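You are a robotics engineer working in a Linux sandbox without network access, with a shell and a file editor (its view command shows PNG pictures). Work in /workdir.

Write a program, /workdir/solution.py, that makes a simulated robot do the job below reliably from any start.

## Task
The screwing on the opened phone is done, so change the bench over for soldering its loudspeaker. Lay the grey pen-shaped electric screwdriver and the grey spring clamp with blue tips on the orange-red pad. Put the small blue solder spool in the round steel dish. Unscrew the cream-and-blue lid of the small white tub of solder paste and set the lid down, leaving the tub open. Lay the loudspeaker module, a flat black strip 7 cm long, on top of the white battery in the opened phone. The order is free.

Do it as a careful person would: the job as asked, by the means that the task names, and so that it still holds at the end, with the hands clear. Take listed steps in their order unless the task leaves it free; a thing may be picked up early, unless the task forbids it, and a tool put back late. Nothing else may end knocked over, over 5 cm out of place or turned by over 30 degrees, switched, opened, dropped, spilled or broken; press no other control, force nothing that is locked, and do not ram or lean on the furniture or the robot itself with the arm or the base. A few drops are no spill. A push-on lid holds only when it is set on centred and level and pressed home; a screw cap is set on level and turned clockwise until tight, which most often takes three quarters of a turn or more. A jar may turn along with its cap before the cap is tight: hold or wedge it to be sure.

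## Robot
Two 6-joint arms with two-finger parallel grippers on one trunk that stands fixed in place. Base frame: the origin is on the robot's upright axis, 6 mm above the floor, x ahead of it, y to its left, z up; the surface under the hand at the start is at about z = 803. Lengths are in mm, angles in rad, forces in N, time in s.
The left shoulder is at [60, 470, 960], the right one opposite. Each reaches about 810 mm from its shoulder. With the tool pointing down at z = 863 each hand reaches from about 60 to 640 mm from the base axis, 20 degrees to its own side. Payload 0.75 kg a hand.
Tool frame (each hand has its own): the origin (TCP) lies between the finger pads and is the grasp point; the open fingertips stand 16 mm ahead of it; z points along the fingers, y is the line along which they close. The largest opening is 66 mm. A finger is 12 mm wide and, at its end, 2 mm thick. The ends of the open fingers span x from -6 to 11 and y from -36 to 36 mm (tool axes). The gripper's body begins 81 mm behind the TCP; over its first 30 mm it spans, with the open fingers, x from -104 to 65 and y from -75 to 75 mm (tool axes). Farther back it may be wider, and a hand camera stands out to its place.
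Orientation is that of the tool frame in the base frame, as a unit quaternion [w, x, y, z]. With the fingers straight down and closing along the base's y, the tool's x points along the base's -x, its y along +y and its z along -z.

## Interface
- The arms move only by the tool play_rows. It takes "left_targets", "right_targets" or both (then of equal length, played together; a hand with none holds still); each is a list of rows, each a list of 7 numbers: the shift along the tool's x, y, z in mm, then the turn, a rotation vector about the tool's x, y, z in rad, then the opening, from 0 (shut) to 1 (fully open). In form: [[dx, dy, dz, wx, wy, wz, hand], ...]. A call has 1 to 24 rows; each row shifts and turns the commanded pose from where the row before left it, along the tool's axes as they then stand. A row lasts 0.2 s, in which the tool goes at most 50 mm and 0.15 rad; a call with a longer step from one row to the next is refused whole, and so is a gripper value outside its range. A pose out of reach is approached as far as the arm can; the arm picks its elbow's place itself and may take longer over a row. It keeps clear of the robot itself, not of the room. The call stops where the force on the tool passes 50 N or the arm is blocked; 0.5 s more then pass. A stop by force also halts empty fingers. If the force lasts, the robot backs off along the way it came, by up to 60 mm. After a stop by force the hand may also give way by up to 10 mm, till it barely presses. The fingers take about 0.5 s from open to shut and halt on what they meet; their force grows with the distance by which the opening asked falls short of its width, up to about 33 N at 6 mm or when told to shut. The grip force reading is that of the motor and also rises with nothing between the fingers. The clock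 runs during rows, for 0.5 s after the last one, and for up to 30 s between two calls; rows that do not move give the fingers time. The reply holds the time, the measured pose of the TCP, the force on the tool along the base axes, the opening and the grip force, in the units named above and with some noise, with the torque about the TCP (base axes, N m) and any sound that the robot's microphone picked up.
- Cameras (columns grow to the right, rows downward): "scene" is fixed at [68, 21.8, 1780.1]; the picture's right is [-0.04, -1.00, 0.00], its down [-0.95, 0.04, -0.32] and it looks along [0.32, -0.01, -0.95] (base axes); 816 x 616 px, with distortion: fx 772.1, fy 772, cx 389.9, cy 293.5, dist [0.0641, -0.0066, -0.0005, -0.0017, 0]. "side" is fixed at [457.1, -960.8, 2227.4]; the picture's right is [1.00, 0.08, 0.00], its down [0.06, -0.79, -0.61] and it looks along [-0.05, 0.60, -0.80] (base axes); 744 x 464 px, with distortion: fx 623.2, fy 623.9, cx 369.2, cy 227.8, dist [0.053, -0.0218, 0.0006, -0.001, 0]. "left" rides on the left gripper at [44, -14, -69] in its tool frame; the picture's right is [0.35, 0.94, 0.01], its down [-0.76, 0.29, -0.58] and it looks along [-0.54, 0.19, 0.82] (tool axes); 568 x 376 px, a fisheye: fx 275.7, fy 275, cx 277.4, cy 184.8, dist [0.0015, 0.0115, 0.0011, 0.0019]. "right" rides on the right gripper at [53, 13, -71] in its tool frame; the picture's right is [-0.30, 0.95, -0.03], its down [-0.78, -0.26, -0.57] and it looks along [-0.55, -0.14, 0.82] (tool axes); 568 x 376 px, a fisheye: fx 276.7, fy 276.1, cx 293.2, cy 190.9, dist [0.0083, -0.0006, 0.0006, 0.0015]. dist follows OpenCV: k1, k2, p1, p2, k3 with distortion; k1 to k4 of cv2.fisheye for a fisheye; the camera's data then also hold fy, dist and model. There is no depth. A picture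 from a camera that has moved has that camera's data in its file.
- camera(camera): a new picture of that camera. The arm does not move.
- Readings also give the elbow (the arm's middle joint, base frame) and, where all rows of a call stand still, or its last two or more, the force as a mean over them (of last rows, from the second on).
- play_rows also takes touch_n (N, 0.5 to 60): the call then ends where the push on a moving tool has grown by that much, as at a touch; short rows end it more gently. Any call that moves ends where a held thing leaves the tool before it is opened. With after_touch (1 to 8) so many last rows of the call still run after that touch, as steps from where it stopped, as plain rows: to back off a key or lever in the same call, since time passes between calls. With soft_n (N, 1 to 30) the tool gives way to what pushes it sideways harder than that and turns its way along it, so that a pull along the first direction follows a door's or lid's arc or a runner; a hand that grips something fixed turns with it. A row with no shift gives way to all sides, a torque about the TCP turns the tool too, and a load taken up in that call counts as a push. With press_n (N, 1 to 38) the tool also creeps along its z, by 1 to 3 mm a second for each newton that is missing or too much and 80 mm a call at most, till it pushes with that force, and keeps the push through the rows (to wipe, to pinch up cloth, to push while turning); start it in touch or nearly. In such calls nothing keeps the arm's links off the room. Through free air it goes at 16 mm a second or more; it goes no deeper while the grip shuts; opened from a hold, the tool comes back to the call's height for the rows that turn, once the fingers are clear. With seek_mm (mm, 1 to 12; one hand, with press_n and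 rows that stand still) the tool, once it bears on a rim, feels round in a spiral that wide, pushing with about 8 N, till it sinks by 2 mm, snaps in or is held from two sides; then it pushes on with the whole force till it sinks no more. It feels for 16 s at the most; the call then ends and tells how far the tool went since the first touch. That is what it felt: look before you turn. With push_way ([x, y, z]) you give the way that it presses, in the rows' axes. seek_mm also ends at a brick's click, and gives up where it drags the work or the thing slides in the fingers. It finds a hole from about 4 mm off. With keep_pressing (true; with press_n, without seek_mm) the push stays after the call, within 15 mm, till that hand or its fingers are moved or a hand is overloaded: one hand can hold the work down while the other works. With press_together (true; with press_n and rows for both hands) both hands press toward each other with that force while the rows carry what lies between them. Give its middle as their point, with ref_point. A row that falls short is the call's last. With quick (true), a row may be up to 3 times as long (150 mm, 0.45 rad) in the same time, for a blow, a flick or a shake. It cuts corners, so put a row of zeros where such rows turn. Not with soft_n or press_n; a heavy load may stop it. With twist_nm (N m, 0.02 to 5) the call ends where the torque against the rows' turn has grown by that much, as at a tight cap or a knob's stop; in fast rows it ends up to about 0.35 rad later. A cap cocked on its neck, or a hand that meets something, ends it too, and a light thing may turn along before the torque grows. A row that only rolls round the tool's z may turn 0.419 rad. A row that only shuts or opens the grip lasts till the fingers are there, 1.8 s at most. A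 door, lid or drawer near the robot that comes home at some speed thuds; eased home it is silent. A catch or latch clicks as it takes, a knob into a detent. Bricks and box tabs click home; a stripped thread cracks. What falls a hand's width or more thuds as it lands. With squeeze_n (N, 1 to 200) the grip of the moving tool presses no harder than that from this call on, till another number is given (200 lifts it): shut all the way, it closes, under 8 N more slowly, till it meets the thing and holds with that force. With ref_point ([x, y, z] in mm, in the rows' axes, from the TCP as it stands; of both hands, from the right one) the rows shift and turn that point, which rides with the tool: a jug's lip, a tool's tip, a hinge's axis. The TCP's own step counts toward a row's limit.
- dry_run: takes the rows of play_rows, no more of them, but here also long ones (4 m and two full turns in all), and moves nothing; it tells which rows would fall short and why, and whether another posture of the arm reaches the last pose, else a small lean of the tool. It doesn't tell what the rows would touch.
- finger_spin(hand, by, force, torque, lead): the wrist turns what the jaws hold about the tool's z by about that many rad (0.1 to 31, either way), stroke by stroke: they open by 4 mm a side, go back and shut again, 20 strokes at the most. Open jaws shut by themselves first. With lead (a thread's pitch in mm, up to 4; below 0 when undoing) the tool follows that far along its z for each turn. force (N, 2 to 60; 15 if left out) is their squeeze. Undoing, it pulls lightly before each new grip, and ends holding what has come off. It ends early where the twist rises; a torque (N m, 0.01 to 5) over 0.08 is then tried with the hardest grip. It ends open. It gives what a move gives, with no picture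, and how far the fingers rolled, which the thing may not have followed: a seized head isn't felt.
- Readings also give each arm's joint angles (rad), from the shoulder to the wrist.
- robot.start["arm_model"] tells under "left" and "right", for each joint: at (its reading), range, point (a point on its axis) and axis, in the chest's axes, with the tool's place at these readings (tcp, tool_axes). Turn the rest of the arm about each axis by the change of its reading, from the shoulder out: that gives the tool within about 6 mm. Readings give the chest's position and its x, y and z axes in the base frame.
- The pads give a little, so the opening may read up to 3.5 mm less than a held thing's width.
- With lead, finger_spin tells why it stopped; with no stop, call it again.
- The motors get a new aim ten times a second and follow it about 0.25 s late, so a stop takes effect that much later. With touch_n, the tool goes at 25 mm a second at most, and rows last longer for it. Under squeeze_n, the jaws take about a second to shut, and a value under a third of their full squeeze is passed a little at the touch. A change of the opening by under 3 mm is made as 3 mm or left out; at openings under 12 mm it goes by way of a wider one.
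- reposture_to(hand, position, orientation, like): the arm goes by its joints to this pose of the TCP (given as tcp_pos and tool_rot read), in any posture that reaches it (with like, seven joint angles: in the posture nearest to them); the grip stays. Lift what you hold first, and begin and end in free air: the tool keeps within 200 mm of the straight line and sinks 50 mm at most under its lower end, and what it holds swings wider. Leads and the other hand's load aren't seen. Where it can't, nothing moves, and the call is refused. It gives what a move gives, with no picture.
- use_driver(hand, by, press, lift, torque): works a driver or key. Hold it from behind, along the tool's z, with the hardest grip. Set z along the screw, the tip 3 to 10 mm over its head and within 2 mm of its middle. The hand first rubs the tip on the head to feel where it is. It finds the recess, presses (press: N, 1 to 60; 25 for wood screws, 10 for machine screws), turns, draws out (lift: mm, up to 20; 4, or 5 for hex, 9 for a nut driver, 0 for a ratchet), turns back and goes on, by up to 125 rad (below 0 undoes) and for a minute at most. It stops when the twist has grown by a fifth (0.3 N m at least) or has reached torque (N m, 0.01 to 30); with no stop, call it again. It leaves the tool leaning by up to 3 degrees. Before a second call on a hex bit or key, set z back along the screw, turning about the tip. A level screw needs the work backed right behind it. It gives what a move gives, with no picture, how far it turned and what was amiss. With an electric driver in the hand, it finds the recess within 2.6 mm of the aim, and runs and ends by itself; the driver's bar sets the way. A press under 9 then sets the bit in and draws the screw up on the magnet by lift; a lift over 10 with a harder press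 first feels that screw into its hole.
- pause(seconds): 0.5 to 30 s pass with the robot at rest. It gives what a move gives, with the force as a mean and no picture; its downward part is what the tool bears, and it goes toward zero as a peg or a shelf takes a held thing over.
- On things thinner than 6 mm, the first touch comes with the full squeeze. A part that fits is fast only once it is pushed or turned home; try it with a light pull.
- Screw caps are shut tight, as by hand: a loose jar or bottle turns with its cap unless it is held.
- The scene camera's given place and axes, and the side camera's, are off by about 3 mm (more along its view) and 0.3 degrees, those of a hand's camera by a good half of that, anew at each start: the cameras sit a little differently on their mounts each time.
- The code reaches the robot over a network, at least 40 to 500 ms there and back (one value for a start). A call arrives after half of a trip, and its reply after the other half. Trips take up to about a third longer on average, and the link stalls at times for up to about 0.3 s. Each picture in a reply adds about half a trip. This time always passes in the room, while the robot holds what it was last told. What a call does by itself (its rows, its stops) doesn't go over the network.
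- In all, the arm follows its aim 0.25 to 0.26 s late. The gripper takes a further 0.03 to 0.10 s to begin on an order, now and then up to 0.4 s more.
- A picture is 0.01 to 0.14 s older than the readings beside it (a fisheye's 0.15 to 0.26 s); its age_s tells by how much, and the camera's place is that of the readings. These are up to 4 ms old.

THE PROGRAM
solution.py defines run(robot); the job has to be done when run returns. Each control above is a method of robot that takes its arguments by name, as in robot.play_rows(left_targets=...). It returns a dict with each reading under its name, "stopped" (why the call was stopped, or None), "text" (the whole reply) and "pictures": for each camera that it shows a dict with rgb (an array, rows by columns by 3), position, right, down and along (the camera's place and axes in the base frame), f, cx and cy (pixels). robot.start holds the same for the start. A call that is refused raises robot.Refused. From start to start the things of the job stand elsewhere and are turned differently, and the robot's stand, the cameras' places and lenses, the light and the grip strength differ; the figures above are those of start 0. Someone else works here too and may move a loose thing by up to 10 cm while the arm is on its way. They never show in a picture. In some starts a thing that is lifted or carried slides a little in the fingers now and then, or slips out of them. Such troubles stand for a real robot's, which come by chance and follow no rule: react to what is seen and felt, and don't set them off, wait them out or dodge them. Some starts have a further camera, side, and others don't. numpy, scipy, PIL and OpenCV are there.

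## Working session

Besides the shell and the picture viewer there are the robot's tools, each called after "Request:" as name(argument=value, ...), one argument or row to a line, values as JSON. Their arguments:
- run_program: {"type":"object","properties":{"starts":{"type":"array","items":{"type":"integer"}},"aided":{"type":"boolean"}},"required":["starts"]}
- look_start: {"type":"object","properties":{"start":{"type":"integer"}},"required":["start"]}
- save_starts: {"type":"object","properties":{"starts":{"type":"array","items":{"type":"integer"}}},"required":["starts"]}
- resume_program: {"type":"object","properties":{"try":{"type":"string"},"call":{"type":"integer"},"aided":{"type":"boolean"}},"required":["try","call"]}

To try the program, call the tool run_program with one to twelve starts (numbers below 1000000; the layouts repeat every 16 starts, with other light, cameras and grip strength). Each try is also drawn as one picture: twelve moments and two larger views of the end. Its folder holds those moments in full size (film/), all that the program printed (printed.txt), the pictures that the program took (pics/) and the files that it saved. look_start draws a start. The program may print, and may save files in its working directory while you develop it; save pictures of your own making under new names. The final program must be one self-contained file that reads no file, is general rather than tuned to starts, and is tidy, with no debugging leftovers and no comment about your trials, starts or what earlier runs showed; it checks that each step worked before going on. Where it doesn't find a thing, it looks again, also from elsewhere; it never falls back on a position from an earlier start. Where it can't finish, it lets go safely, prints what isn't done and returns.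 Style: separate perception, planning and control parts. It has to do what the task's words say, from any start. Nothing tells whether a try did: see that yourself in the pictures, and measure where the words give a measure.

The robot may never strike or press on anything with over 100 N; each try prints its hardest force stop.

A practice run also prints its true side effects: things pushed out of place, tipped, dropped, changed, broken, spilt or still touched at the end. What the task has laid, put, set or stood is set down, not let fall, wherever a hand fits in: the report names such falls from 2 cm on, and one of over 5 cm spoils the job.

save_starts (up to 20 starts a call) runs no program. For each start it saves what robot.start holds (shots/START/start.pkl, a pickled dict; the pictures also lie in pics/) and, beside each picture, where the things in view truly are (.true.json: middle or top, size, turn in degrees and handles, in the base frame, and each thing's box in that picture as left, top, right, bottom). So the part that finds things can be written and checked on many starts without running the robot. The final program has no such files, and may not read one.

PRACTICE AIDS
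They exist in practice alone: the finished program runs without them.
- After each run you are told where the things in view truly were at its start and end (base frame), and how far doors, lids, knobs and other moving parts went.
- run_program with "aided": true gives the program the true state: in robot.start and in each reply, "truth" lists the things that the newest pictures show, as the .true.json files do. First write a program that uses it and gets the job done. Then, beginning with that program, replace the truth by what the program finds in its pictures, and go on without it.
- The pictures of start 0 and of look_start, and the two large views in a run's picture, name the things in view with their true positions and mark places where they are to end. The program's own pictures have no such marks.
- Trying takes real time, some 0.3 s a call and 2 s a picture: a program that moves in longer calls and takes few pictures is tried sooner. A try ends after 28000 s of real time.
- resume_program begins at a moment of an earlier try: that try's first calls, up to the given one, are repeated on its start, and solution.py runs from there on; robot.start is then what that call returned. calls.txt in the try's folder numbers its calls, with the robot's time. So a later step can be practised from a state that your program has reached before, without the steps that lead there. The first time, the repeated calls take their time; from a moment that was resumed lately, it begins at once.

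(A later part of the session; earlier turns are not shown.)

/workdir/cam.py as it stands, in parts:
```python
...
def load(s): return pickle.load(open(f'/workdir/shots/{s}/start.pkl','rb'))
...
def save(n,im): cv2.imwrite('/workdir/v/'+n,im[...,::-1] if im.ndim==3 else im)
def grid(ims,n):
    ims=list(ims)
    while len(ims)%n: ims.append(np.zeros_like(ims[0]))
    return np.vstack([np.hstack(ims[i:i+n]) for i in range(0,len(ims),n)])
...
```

View /workdir/v/h.jpg

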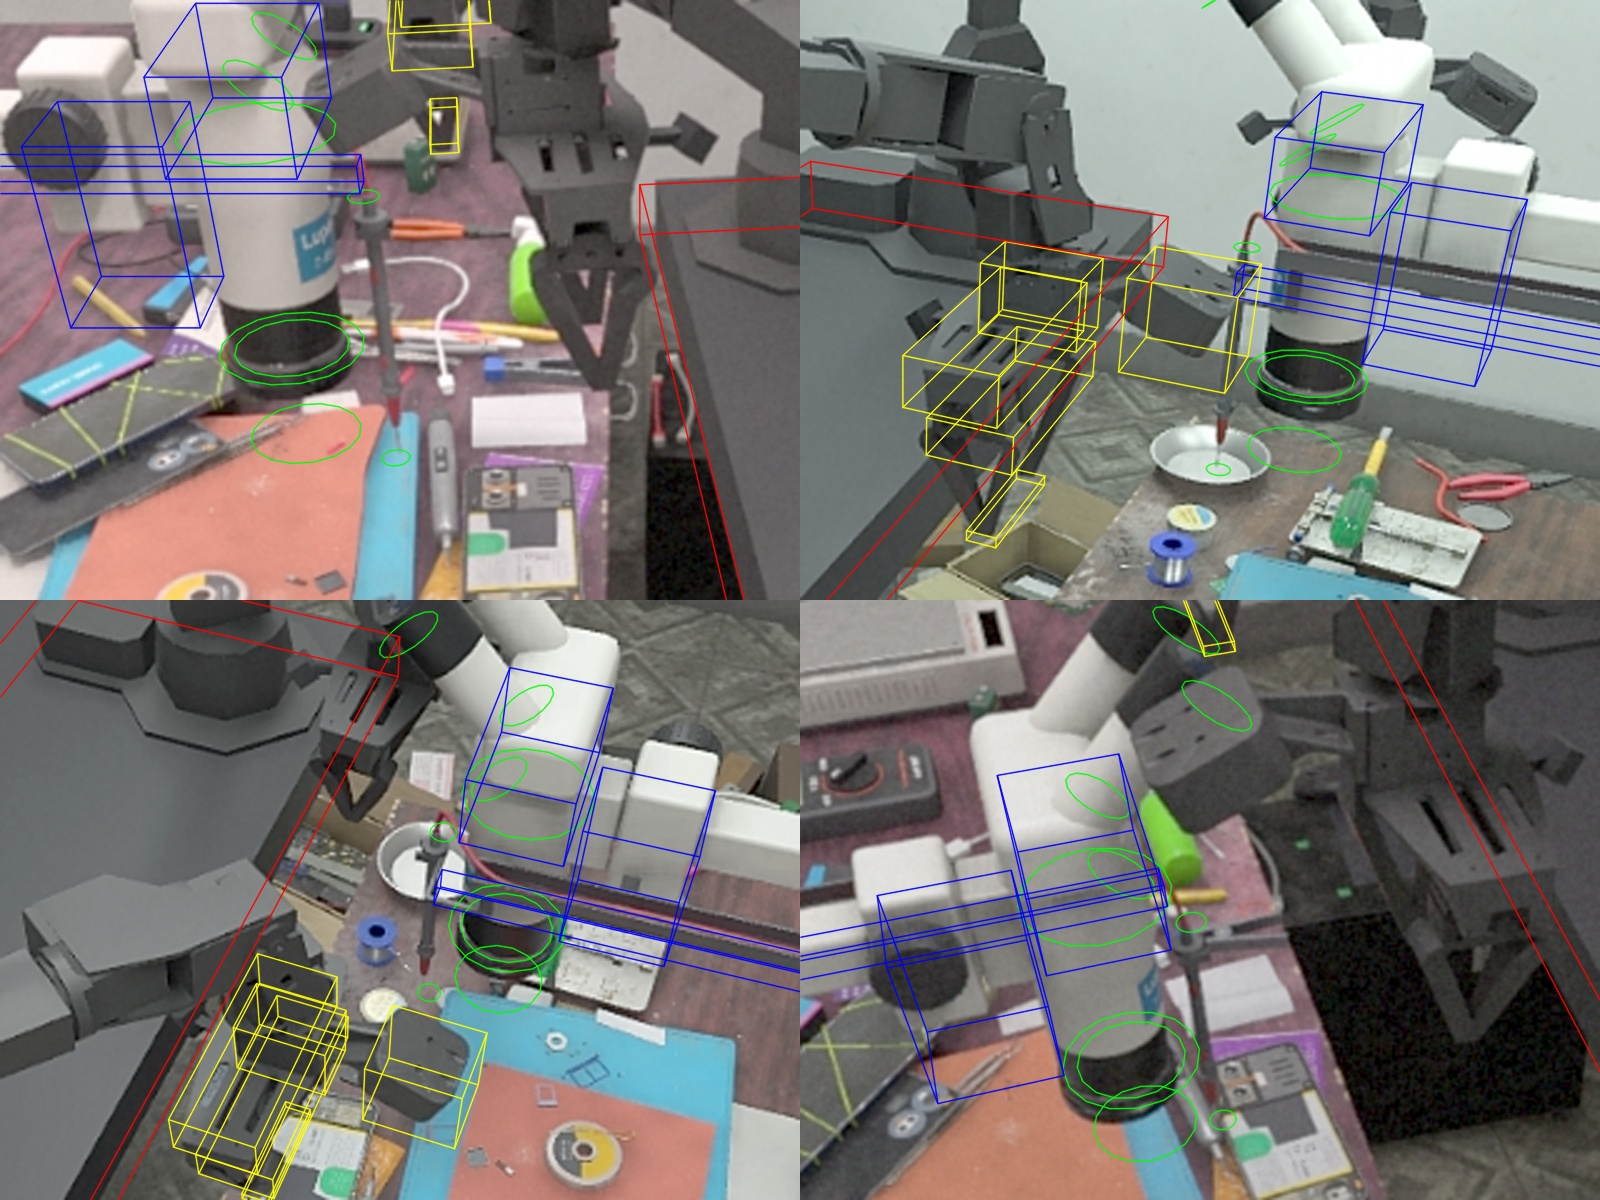

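```bash
cd /workdir; python3 - <<'E'
s=open('t5.py').read()
import re
s=re.sub(r"MC=.*","MC=[((-93,111,205),(-93,111,245),31),((-93,111,245),(-93,111,380),36),((-138,102,145),(-138,102,303),8),((-98,143,415),(-160,143,505),17),((-98,79,415),(-160,79,505),17)]",s)
s=re.sub(r"MB=.*","MB=[((-112,58,372),(-52,164,422)),((-140,52,290),(150,70,325)),((-55,85,290),(10,140,375))]",s)
open('t5.py','w').write(s)
E
python3 t5.py 14c 14s 10s 11s
cat > kin.py <<'E'
import numpy as np, pickle, time
from scipy.spatial.transform import Rotation as Rot
HANDS=('left','right')
def rot(v): return Rot.from_rotvec(v).as_matrix()
def rotvec(R): return Rot.from_matrix(R).as_rotvec()
def q2R(q): return Rot.from_quat([q[1],q[2],q[3],q[0]]).as_matrix()
DOWN=np.diag([-1.,1,-1])
def ori(yaw=0,pitch=0,side=0):
    return rot([0,0,np.radians(yaw)])@rot([np.radians(side),0,0])@rot([0,-np.radians(pitch),0])@DOWN
class Dev:
    def __init__(s,robot):
        s.robot=robot;s.r=robot.start;s.log=[('start',{},robot.start)]
    def call(s,name,**k):
        r=getattr(s.robot,name)(**k);s.log.append((name,k,r))
        if 'left_tcp_pos' in r: s.r=r
        return r
    def pose(s,h): return np.array(s.r[h+'_tcp_pos']),q2R(s.r[h+'_tool_rot'])
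    def show(s,h,tag=''):
        r=s.r;print(tag,h,'t',r['t'],r[h+'_tcp_pos'],'F',r[h+'_force'],'T',r[h+'_torque'],'w',r[h+'_gripper_width'],r[h+'_grip_force'],r['stopped'],list(r['pictures']))
    def move(s,goals,step=25,turn=.12,still=1,**k):
        n=1
        for h,(p,R,g) in goals.items():
            p0,R0=s.pose(h);n=max(n,int(np.ceil(np.linalg.norm(p-p0)/step)),int(np.ceil(np.linalg.norm(rotvec(R0.T@R))/turn)))
        rows={}
        for h,(p,R,g) in goals.items():
            p0,R0=s.pose(h);w=rotvec(R0.T@R)/n
            rows[h+'_targets']=[[*((R0@rot(w*i)).T@(p-p0)/n).tolist(),*w.tolist(),g] for i in range(n)]+[[0]*6+[g]]*still
        for i in range(0,n+still,24):
            r=s.call('play_rows',**{a:b[i:i+24] for a,b in rows.items()},**k)
            if r['stopped']: break
        for h,(p,R,g) in goals.items():
            p0,R0=s.pose(h);s.show(h,f'err {(p0-p).round(1)} {np.degrees(rotvec(R0@R.T)).round(1)}')
        return r
    def dump(s): pickle.dump(s.log,open('log.pkl','wb'))
E
cat kin.py > solution.py; cat >> solution.py <<'E'
def run(robot):
    d=Dev(robot)
    try:
        r=d.move({'left':([330,470,1020],ori(),1),'right':([330,-430,1020],ori(),1)})
        print(r['text'])
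        for c in['scene','side','left','right']: r=d.call('camera',camera=c)
        print(r['text'],r.keys())
        for L,R in [(([300,330,950],ori(),1),([300,-300,950],ori(),1)),
                    (([290,200,920],ori(),1),([300,-150,920],ori(),1)),
                    (([335,233,870],ori(),1),([348,-240,860],ori(),1)),
                    (([335,130,865],ori(0,15),1),([413,-125,870],ori(-80),.6)),
                    (([300,130,865],ori(0,30),.5),([413,-125,850],ori(-80),.4)),
                    (([358,190,880],ori(-90,45),0),([340,-20,860],ori(0),0)),
                    (([300,330,950],ori(),1),([345,80,850],ori(0,20),.6)),
                    ]:
            d.move({'left':L,'right':R})
            for c in['left','right']: d.call('camera',camera=c)
    finally: d.dump()
E
```

```text
(no output)
```

View /workdir/v/h.jpg

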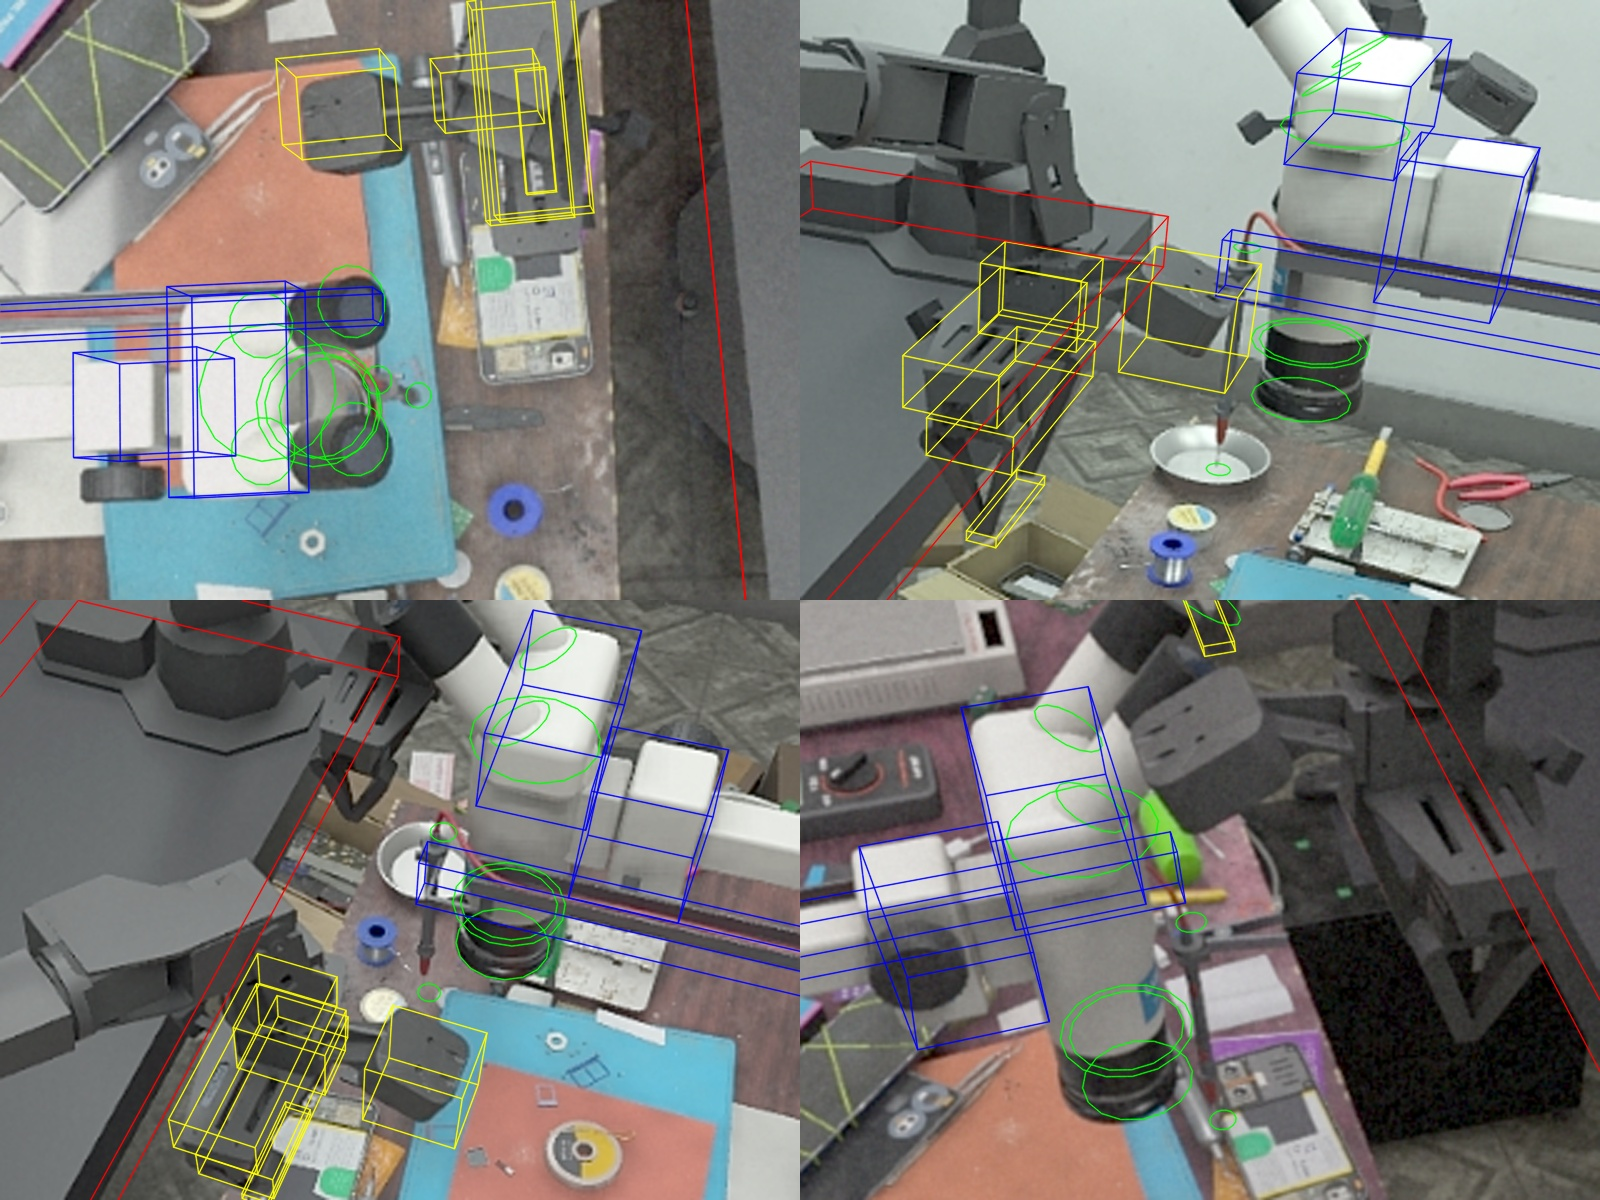

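Request:
run_program(
  starts=[0],
  aided=true,
)

```text
start 0: the program ran to its end; ended at 32 s after 26 calls; force stops 0; side effects: red probe is still touched; picture: runs/002_start0/film.png
truly, at the start (base frame, mm): electric screwdriver middle [413.0, -95.0, 812.0], turned -80.0 degrees; heat pad middle [545.0, -15.0, 819.0], turned -87.0 degrees; solder spool middle [339.0, 233.0, 816.0], turned -147.0 degrees; parts dish top [338.0, 329.0, 805.0], turned -74.0 degrees; solder paste tub middle [358.0, 116.0, 812.0], turned -82.0 degrees; loudspeaker module middle [373.0, 86.0, 805.0], turned 2.0 degrees; phone battery middle [349.0, -10.0, 810.0], turned -84.0 degrees; spring clamp middle [348.0, -240.0, 810.0], turned -2.0 degrees; red test probe middle [402.0, 81.0, 1027.0], turned 107.0 degrees; flat screwdriver middle [455.0, 326.0, 829.0], turned -84.0 degrees; hex bolt middle [404.0, 212.0, 809.0], turned -78.0 degrees; microscope head middle [446.0, 92.0, 1156.0], slid to -0.0 (shut -21.0, open 21.0); phone screw middle [326.0, -103.0, 811.0], turned -84.0 degrees; phone screw middle [322.0, -63.0, 811.0], turned -84.0 degrees; tighten button middle [414.0, -92.0, 822.0], slid to -0.0 (shut 0.0, open 1.0); wire offcut middle [388.0, 242.0, 804.0], turned -103.0 degrees
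truly, at the end (base frame, mm): electric screwdriver middle [413.0, -95.0, 812.0], turned -80.0 degrees; heat pad middle [545.0, -15.0, 819.0], turned -87.0 degrees; solder spool middle [339.0, 233.0, 816.0], turned -147.0 degrees; parts dish top [338.0, 329.0, 805.0], turned -74.0 degrees; solder paste tub middle [358.0, 116.0, 812.0], turned -82.0 degrees; loudspeaker module middle [373.0, 86.0, 805.0], turned 2.0 degrees; phone battery middle [349.0, -10.0, 810.0], turned -84.0 degrees; spring clamp middle [348.0, -240.0, 810.0], turned -2.0 degrees; tub lid middle [358.0, 116.0, 823.0], turned -82.0 degrees; phone screw middle [310.0, 51.0, 811.0], turned -84.0 degrees; sim tray middle [435.0, 55.0, 813.0], turned 21.0 degrees; screwdriver bit middle [398.0, -10.0, 813.0], turned to -0.0 degrees (shut 0.0, open 360.0); small circuit board middle [402.0, 155.0, 804.0], turned -33.0 degrees; opened phone middle [350.0, -23.0, 810.0], turned -84.0 degrees; plastic washer middle [382.0, 183.0, 804.0], turned -69.0 degrees; padded envelope middle [356.0, -43.0, 804.0], turned -99.0 degrees
truly, parts that move: microscope head slides from -21 (shut) to 21 (open) mm: -0 at the start, -0 to -0 on the way, -0 at the end; tighten button slides from 0 (shut) to 1 (open) mm: -0 at the start, -0 to -0 on the way, -0 at the end; spray trigger turns from 0 (shut) to 22 (open) degrees: -0 at the start, -0 to -0 on the way, -0 at the end; clamp arm turns from 0 (shut) to 26 (open) degrees: -0 at the start, -0 to -0 on the way, -0 at the end; loosen button slides from 0 (shut) to 1 (open) mm: -0 at the start, -0 to -0 on the way, -0 at the end; screwdriver bit turns from 0 (shut) to 360 (open) degrees: -0 at the start, -0 to -0 on the way, -0 at the end
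]
left_elbow: [37.1, 469.9, 1265.0]
right_tcp_pos: [332.7, -431.1, 1016.7]
right_tool_rot: [-0.006, 0.001, 1.0, 0.005]
right_force: [14.5, 2.2, 2.4]
right_torque: [-0.05, -0.21, 0.02]
right_gripper_width: 66.1
right_grip_force: 0.1
right_joint angles: [0.133, -0.257, 0.0, 1.99, 0.012, 1.419, 0.133]
right_elbow: [42.0, -472.1, 1265.3]
left joints allow a turn about the tool's z of: [2.967, -2.967]
right joints allow a turn about the tool's z of: [2.793, -3.142]
chest position: [0.2, 0.1, 960.0]
chest axes: [[1.0, 0.0, 0.0], [0.0, 1.0, 0.0], [0.0, 0.0, 1.0]]
taken dict_keys(['stopped', 'text', 'taken', 'truth', 'pictures'])
err [2.1 2.3 9.4] [-0.3 -1.5  0. ] left t 8.7 [302.1, 332.3, 959.4] F [-0.9, 1.5, 5.5] T [0.11, 0.22, -0.03] w 66.1 0.2 None []
err [-0.2  0.1  9.2] [ 0.5 -1.3  0.2] right t 8.7 [299.8, -299.9, 959.2] F [1.1, -0.9, 7.1] T [-0.14, 0.38, -0.02] w 66.1 0.0 None []
err [-3.6  2.9 -5.2] [0.8 0.6 0. ] left t 12.2 [286.4, 202.9, 914.8] F [-8.4, 10.4, 0.2] T [0.34, 0.12, -0.08] w 66.1 0.1 None []
err [-3.6 -1.5 -5.4] [-0.5  0.1 -0.2] right t 12.2 [296.4, -151.5, 914.6] F [-8.7, -13.1, -2.9] T [0.21, -0.32, 0.04] w 66.1 0.0 None []
err [ 2.4 -4.7  4.1] [-0.5 -0.3  0.2] left t 15.5 [337.4, 228.3, 874.1] F [0.6, -1.5, 7.0] T [0.2, 0.27, 0.02] w 66.1 0.1 None []
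err [3.5 3.3 3.9] [ 0.3 -0.2  0.2] right t 15.5 [351.5, -236.7, 863.9] F [1.6, 1.0, 7.2] T [-0.31, 0.26, 0.0] w 66.1 0.0 None []
err [-1.7  4.6 -5.1] [0.3 0.4 0.2] left t 20.0 [333.3, 134.6, 859.9] F [-6.9, 11.6, 3.0] T [0.07, 0.15, 0.06] w 66.1 0.1 None []
err [-3.  -2.5 -6.3] [-0.3  0.7  0.1] right t 20.0 [410.0, -127.5, 863.7] F [-14.0, -13.4, -0.3] T [0.31, -0.26, 0.06] w 39.9 0.0 None []
err [  0.6  -1.4 -11.1] [1.4 0.5 0.2] left t 22.8 [300.6, 128.6, 853.9] F [6.2, -15.0, -6.2] T [0.22, 0.02, 0.21] w 33.1 0.0 None []
err [1.1 1.2 2.2] [-0.2 -0.  -0.3] right t 22.8 [414.1, -123.8, 852.2] F [-1.3, -1.0, 3.9] T [-0.24, 0.34, -0.02] w 25.8 0.0 None []
err [-29.1 -32.9 -11.5] [ 6.5  5.8 43.7] left t 26.9 [328.9, 157.1, 868.5] F [8.1, -10.5, -6.7] T [0.24, 0.19, -0.07] w 0.0 26.1 None []
err [ 32.1 -47.1  -6.6] [  0.   -0.2 -34.7] right t 26.9 [372.1, -67.1, 853.4] F [-12.5, -16.2, 0.0] T [0.3, -0.11, -0.08] w 0.0 26.1 None []
err [-3.5  3.4 -2.7] [-0.6  0.3 -0.3] left t 30.9 [296.5, 333.4, 947.3] F [1.8, -1.3, -9.9] T [-0.05, -0.32, -0.08] w 65.7 0.1 None []
err [ 1.1 -3.  -0.1] [ 0.2  0.2 -1.6] right t 30.9 [346.1, 77.0, 849.9] F [-12.7, -37.3, -0.6] T [1.07, 0.0, -0.11] w 39.9 0.0 None []
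```

```bash
cd /workdir; ls runs runs/002_start0 runs/002_start0/*/ | head -80; head -c 1500 runs/002_start0/printed.txt; cat runs/002_start0/calls.txt | cut -c1-150 | head -8; python3 - <<'E'
from cam import *
import glob
L=pickle.load(open(glob.glob('runs/002_start0/**/log.pkl',recursive=True)[0],'rb'))
print([r['text'][:600] for n,k,r in L if n=='play_rows'][-2])
ims=[p['rgb'] for n,k,r in L[1:] for c,p in r['pictures'].items() if c in('left','right')]
save('h.jpg',grid(ims[2:14],3))
E
```

```text
runs:
002_start0

runs/002_start0:
calls.txt
film
film.png
log.pkl
pics
printed.txt
solution.py

runs/002_start0/film/:
00_0s.png
01_4s.png
02_4s.png
03_10s.png
04_10s.png
05_15s.png
06_15s.png
07_21s.png
08_21s.png
09_27s.png
10_27s.png
11_32s.png

runs/002_start0/pics/:
000_left.json
000_left.png
000_right.json
000_right.png
000_scene.json
000_scene.png
000_side.json
000_side.png
002_scene.json
002_scene.png
003_side.json
003_side.png
004_left.json
004_left.png
005_right.json
005_right.png
007_left.json
007_left.png
008_right.json
008_right.png
011_left.json
011_left.png
012_right.json
012_right.png
015_left.json
015_left.png
016_right.json
016_right.png
018_left.json
018_left.png
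019_right.json
019_right.png
022_left.json
022_left.png
023_right.json
023_right.png
026_left.json
026_left.png
027_right.json
027_right.png
029_left.json
029_left.png
030_right.json
030_right.png
err [ 1.1 -0.8 -4.3] [-0.5  0.5 -0.2] left t 3.8 [331.1, 469.2, 1015.7] F [14.3, -0.6, 2.1] T [0.13, -0.3, -0.03] w 66.1 0.1 None []
err [ 2.7 -1.1 -3.3] [ 0.6  0.7 -0.1] right t 3.8 [332.7, -431.1, 1016.7] F [14.5, 2.2, 2.4] T [-0.05, -0.21, 0.02] w 66.1 0.1 None []
t: 3.8
left_tcp_pos: [331.1, 469.2, 1015.7]
left_tool_rot: [-0.004, 0.002, 1.0, -0.004]
left_force: [14.3, -0.6, 2.1]
left_torque: [0.13, -0.3, -0.03]
left_gripper_width: 66.1
left_grip_force: 0.1
left_joint angles: [-0.003, -0.271, 0.0, 2.007, 0.01, 1.415, -0.009]
left_elbow: [37.1, 469.9, 1265.0]
right_tcp_pos: [332.7, -431.1, 1016.7]
right_tool_rot: [-0.006, 0.001, 1.0, 0.005]
right_force: [14.5, 2.2, 2.4]
right_torque: [-0.05, -0.21, 0.02]
right_gripper_width: 66.1
right_grip_force: 0.1
right_joint angles: [0.133, -0.257, 0.0, 1.99, 0.012, 1.419, 0.133]
right_elbow: [42.0, -472.1, 1265.3]
left joints allow a turn about the tool's z of: [2.967, -2.967]
right joints allow a turn about the tool's z of: [2.793, -3.142]
chest position: [0.2, 0.1, 960.0]
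chest axes: [[1.0, 0.0, 0.0], [0.0, 1.0, 0.0], [0.0, 0.0, 1.0]]
taken dict_keys(['stopped', 'text', 'taken', 'truth', 'pictures'])
err [2.1 2.3 9.4] [-0.3 -1.5  0. ] left t 8.7 [302.1, 332.3, 959.4] F [-0.9, 1.5, 5.5] T [0.11, 0.22, -0.03] w 66.1 0.2 None []
err [-0.2  0.1  9.2] [ 0.5 -1.3  0.2] right t 8.7 [299.8, -299.9, 959.2] F [1.1, -0.9, 7.1] T [-0.14, 0.38, -0.02] w 66.1 0.0 None []
err [-3.6  2.9 -5.2] [0.8 0.6 0. ] left t 12.2 [286.4, 202.9, 914.8] F [-8.41 3.8 s play_rows
2 4.2 s camera
3 4.8 s camera
4 5.4 s camera
5 5.9 s camera
6 8.7 s play_rows
7 9.0 s camera
8 9.6 s camera
t: 26.9
left_tcp_pos: [328.9, 157.1, 868.5]
left_tool_rot: [0.283, 0.363, 0.876, -0.146]
left_force: [8.1, -10.5, -6.7]
left_torque: [0.24, 0.19, -0.07]
left_gripper_width: 0.0
left_grip_force: 26.1
left_joint angles: [0.857, 0.11, 0.0, 2.302, 0.108, 0.08, -0.037]
left_elbow: [120.0, 400.1, 1252.0]
left hand out of reach, approached as far as the arm can: row 8 (row 8: the arm can't take that pose from this posture; short by 6.0 mm and 0.105 rad)
right_tcp_pos: [372.1, -67.1, 853.4]
right_tool_rot: [0.002, 0.298, 0.955, 0.0]
right_force: [-12.5, -16.2, 0.0]
right_torque: [0.3, -0.11, -0.08]
ri
```

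View /workdir/v/h.jpg

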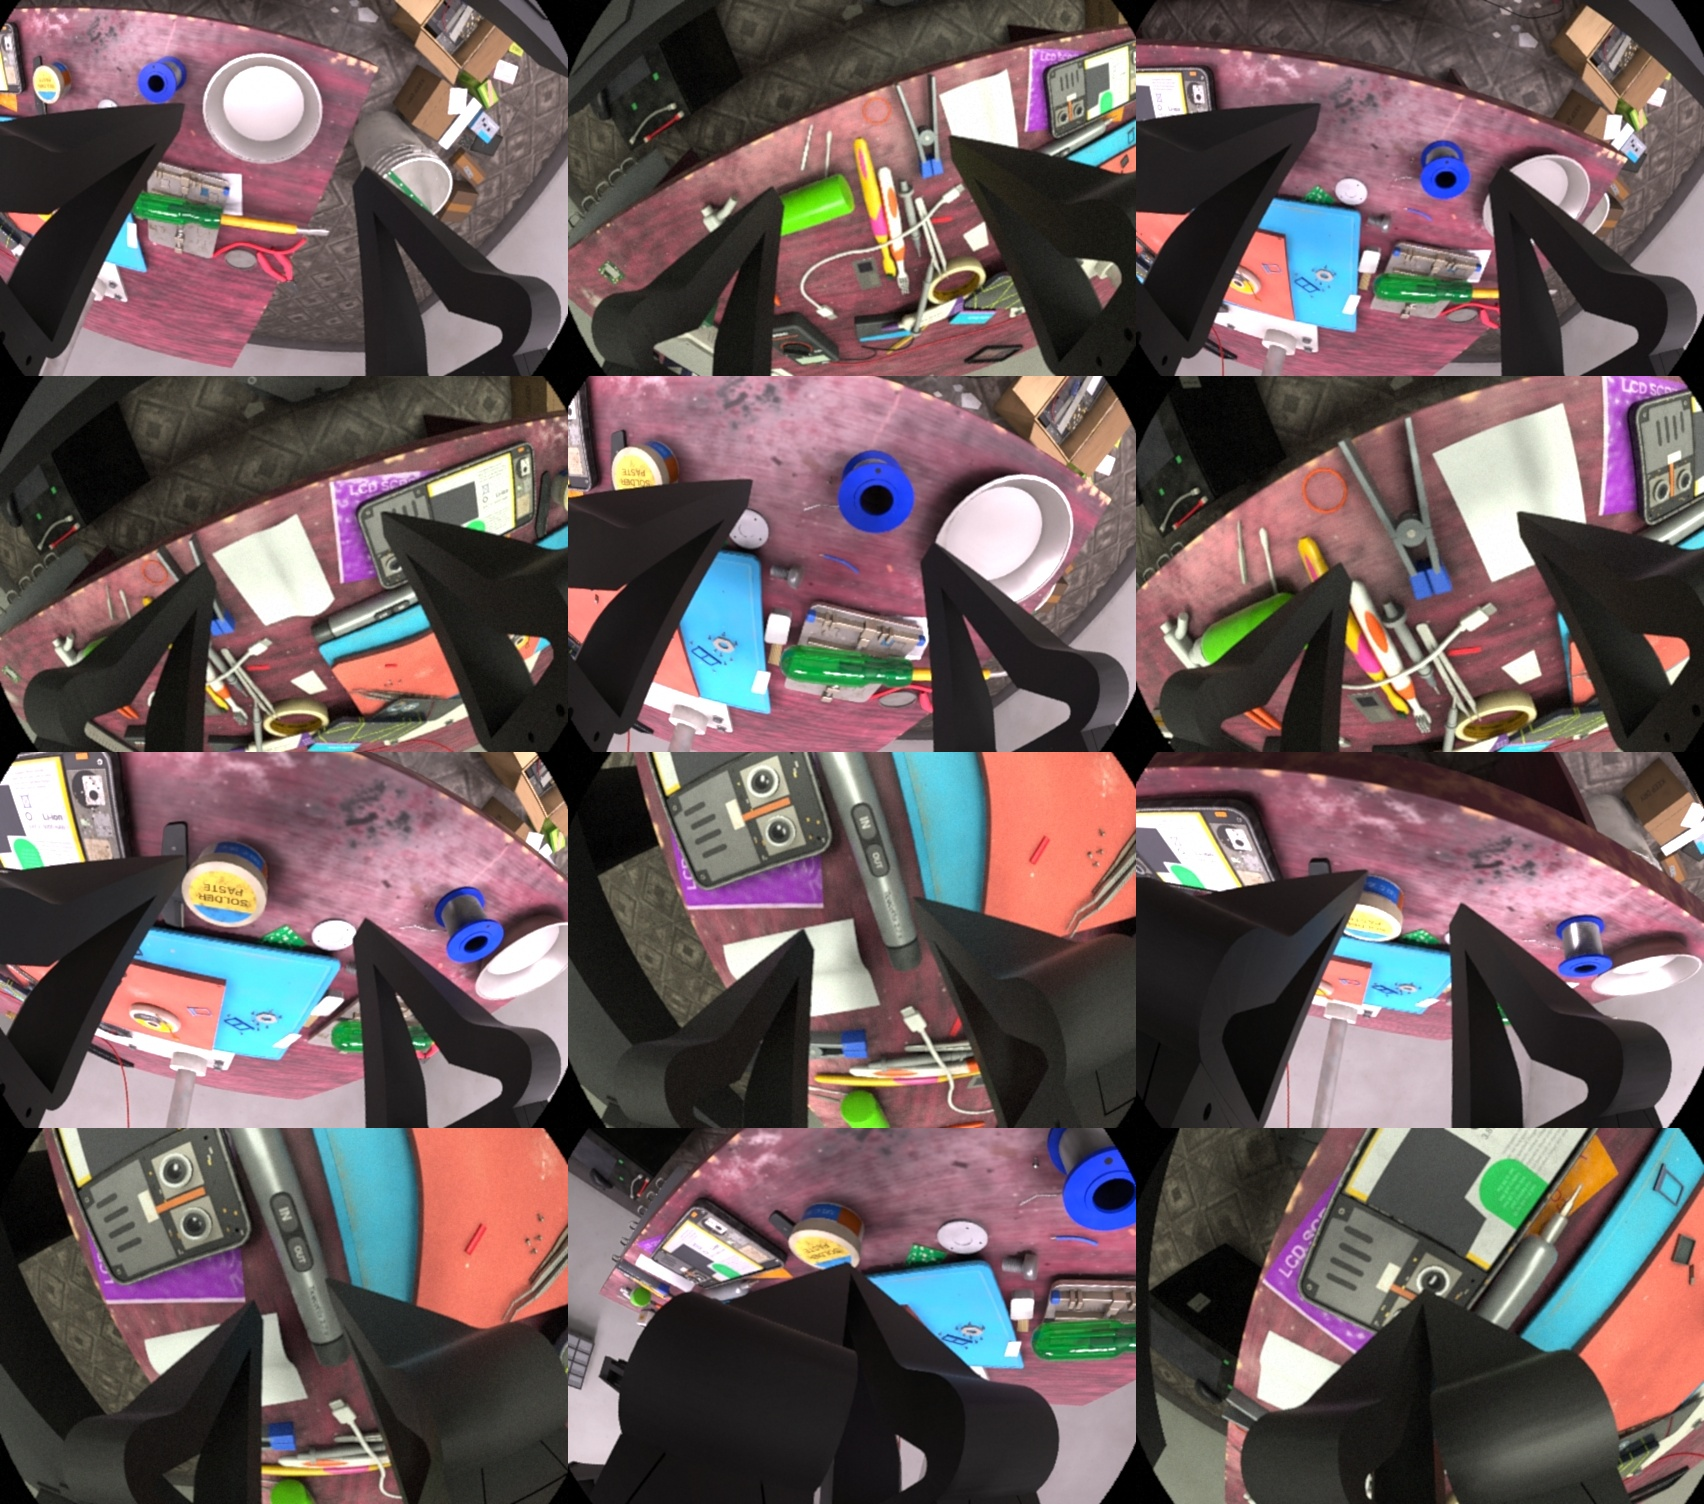

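```bash
cd /workdir; cat >> kin.py <<'E'
SIDE={'left':1,'right':-1}
def _r(axis,a):
    a=np.asarray(a,float);c,s=np.cos(a),np.sin(a);R=np.zeros(a.shape+(3,3));i,j=(axis+1)%3,(axis+2)%3
    R[...,axis,axis]=1;R[...,i,i]=c;R[...,j,j]=c;R[...,j,i]=s;R[...,i,j]=-s;return R
R0=np.array([[0,0,1.],[0,1,0],[-1,0,0]])
def fk(h,q):
    q=np.asarray(q,float);g=-SIDE[h]
    A=_r(2,g*q[...,0]);B=A@_r(1,q[...,1]);C=A@_r(1,q[...,1]+q[...,2]-np.pi/2)
    R=C@_r(0,g*q[...,3])@_r(1,q[...,4])@_r(0,g*q[...,5])@R0
    p=np.array([60,470*SIDE[h],960])+B@np.array([59.55,0,300])+300*C[...,0]+199.7*R[...,2]
    return p,R
def ik(h,p,R):
    g=-SIDE[h];w=np.asarray(p,float)-199.7*R[...,2]-[60,470*SIDE[h],960]
    a=np.arctan2(w[...,1],w[...,0]);r=np.hypot(w[...,0],w[...,1]);D=np.hypot(r,w[...,2]);U=np.hypot(59.55,300)
    e=np.arctan2(w[...,2],r)
    up=e+np.arccos(np.clip((U*U+D*D-9e4)/(2*U*D),-1,1));fo=e-np.arccos(np.clip((9e4+D*D-U*U)/(600*D),-1,1))
    q2=np.arctan2(300,59.55)-up;q3=-fo-q2+np.pi/2
    M=np.swapaxes(_r(2,a)@_r(1,-fo),-1,-2)@R@R0.T
    return np.stack([g*a,q2,q3,g*np.arctan2(M[...,1,0],-M[...,2,0]),np.arccos(M[...,0,0].clip(-1,1)),g*np.arctan2(M[...,0,1],M[...,0,2])],-1)
def joints(r,h): return np.delete(np.array(r[h+'_joint angles']),2)
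class Dev2(Dev):
    def __init__(s,robot):
        super().__init__(robot);s.cmd={h:s.pose(h) for h in HANDS};s.g={h:1 for h in HANDS}
    def q(s,h): return ik(h,*s.pose(h))
    def move(s,goals,step=25,turn=.12,still=0,quiet=False,**k):
        n=1
        for h,(p,R,g) in goals.items():
            p0,R0=s.cmd[h];n=max(n,int(np.ceil(np.linalg.norm(p-p0)/step)),int(np.ceil(np.linalg.norm(rotvec(R0.T@R))/turn)))
        rows={}
        for h,(p,R,g) in goals.items():
            p0,R0=s.cmd[h];w=rotvec(R0.T@R)/n
            rows[h+'_targets']=[[*((R0@rot(w*i)).T@(p-p0)/n).tolist(),*w.tolist(),g] for i in range(n)]+[[0]*6+[g]]*still
            s.cmd[h]=(np.array(p,float),R)
        for i in range(0,n+still,24):
            r=s.call('play_rows',**{a:b[i:i+24] for a,b in rows.items()},**k)
            if r['stopped']: break
        r['cmd']=dict(s.cmd)
        for l in r['text'].split('\n'):
            if len(l)>75: print('  >>',l)
        if not quiet:
          for h,(p,R,g) in goals.items():
            p0,R0=s.pose(h);s.show(h,f'err {(p0-p).round(1)} {np.degrees(rotvec(R0@R.T)).round(1)}')
        return r
E
cat kin.py > solution.py; cat >> solution.py <<'E'
def run(robot):
    d=Dev2(robot)
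    np.set_printoptions(suppress=True,linewidth=200)
    T={t['name']:t for t in robot.start['truth']} if isinstance(robot.start['truth'],list) else {t['name']:t for t in robot.start['truth']['things']}
    z=T['solder paste tub']['foot_top_z'][0]; b=np.array(T['phone battery']['centre']); b[2]=z
    rng=np.random.default_rng(0)
    try:
        for h in HANDS: print(d.q(h).round(3),joints(d.r,h))
        d.move({'left':([330,470,1020],ori(),1),'right':([330,-470,1020],ori(),1)},quiet=True)
        for c in['scene']: r=d.call('camera',camera=c)
        for L,R in [((b+[-10,300,150],ori(),1),(b+[-10,-250,150],ori(),1)),
                    ((b+[0,230,90],ori(),1),(b+[0,-100,90],ori(),1)),
                    ((b+[0,210,60],ori(40),1),(b+[100,-80,90],ori(-40),1)),
                    ((b+[10,190,60],ori(90),1),(b+[60,-90,60],ori(-90),1)),
                    ((b+[0,210,110],ori(130),1),(b+[0,-200,70],ori(-130),1)),
                    ((b+[0,230,90],ori(20,20),1),(b+[0,-100,90],ori(0,20),1)),
                    ((b+[0,230,90],ori(),1),(b+[0,-100,90],ori(),1)),
                    ]:
            d.move({'left':L,'right':R},quiet=True)
            for c in['left','right']: d.call('camera',camera=c)
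        q0={h:ik(h,*d.cmd[h]) for h in HANDS}
        sg=np.array([1,1,-1,1,1,1])
        for i,a in enumerate([.04,.04,.035,.03,.025,.02,.015,.01,.005,0,-.04,-.04,-.035,-.03,-.025,-.02,-.015,-.01,-.005,0]):
            d.move({h:(*fk(h,q0[h]+a*sg),1) for h in HANDS},quiet=True)
            print('%6.3f'%a,*[((d.q(h)-q0[h])*sg*1000).round().astype(int) for h in HANDS])
            if a==0:
                for c in['left','right']: d.call('camera',camera=c)
    finally: d.dump()
E
```

```text
(no output)
```

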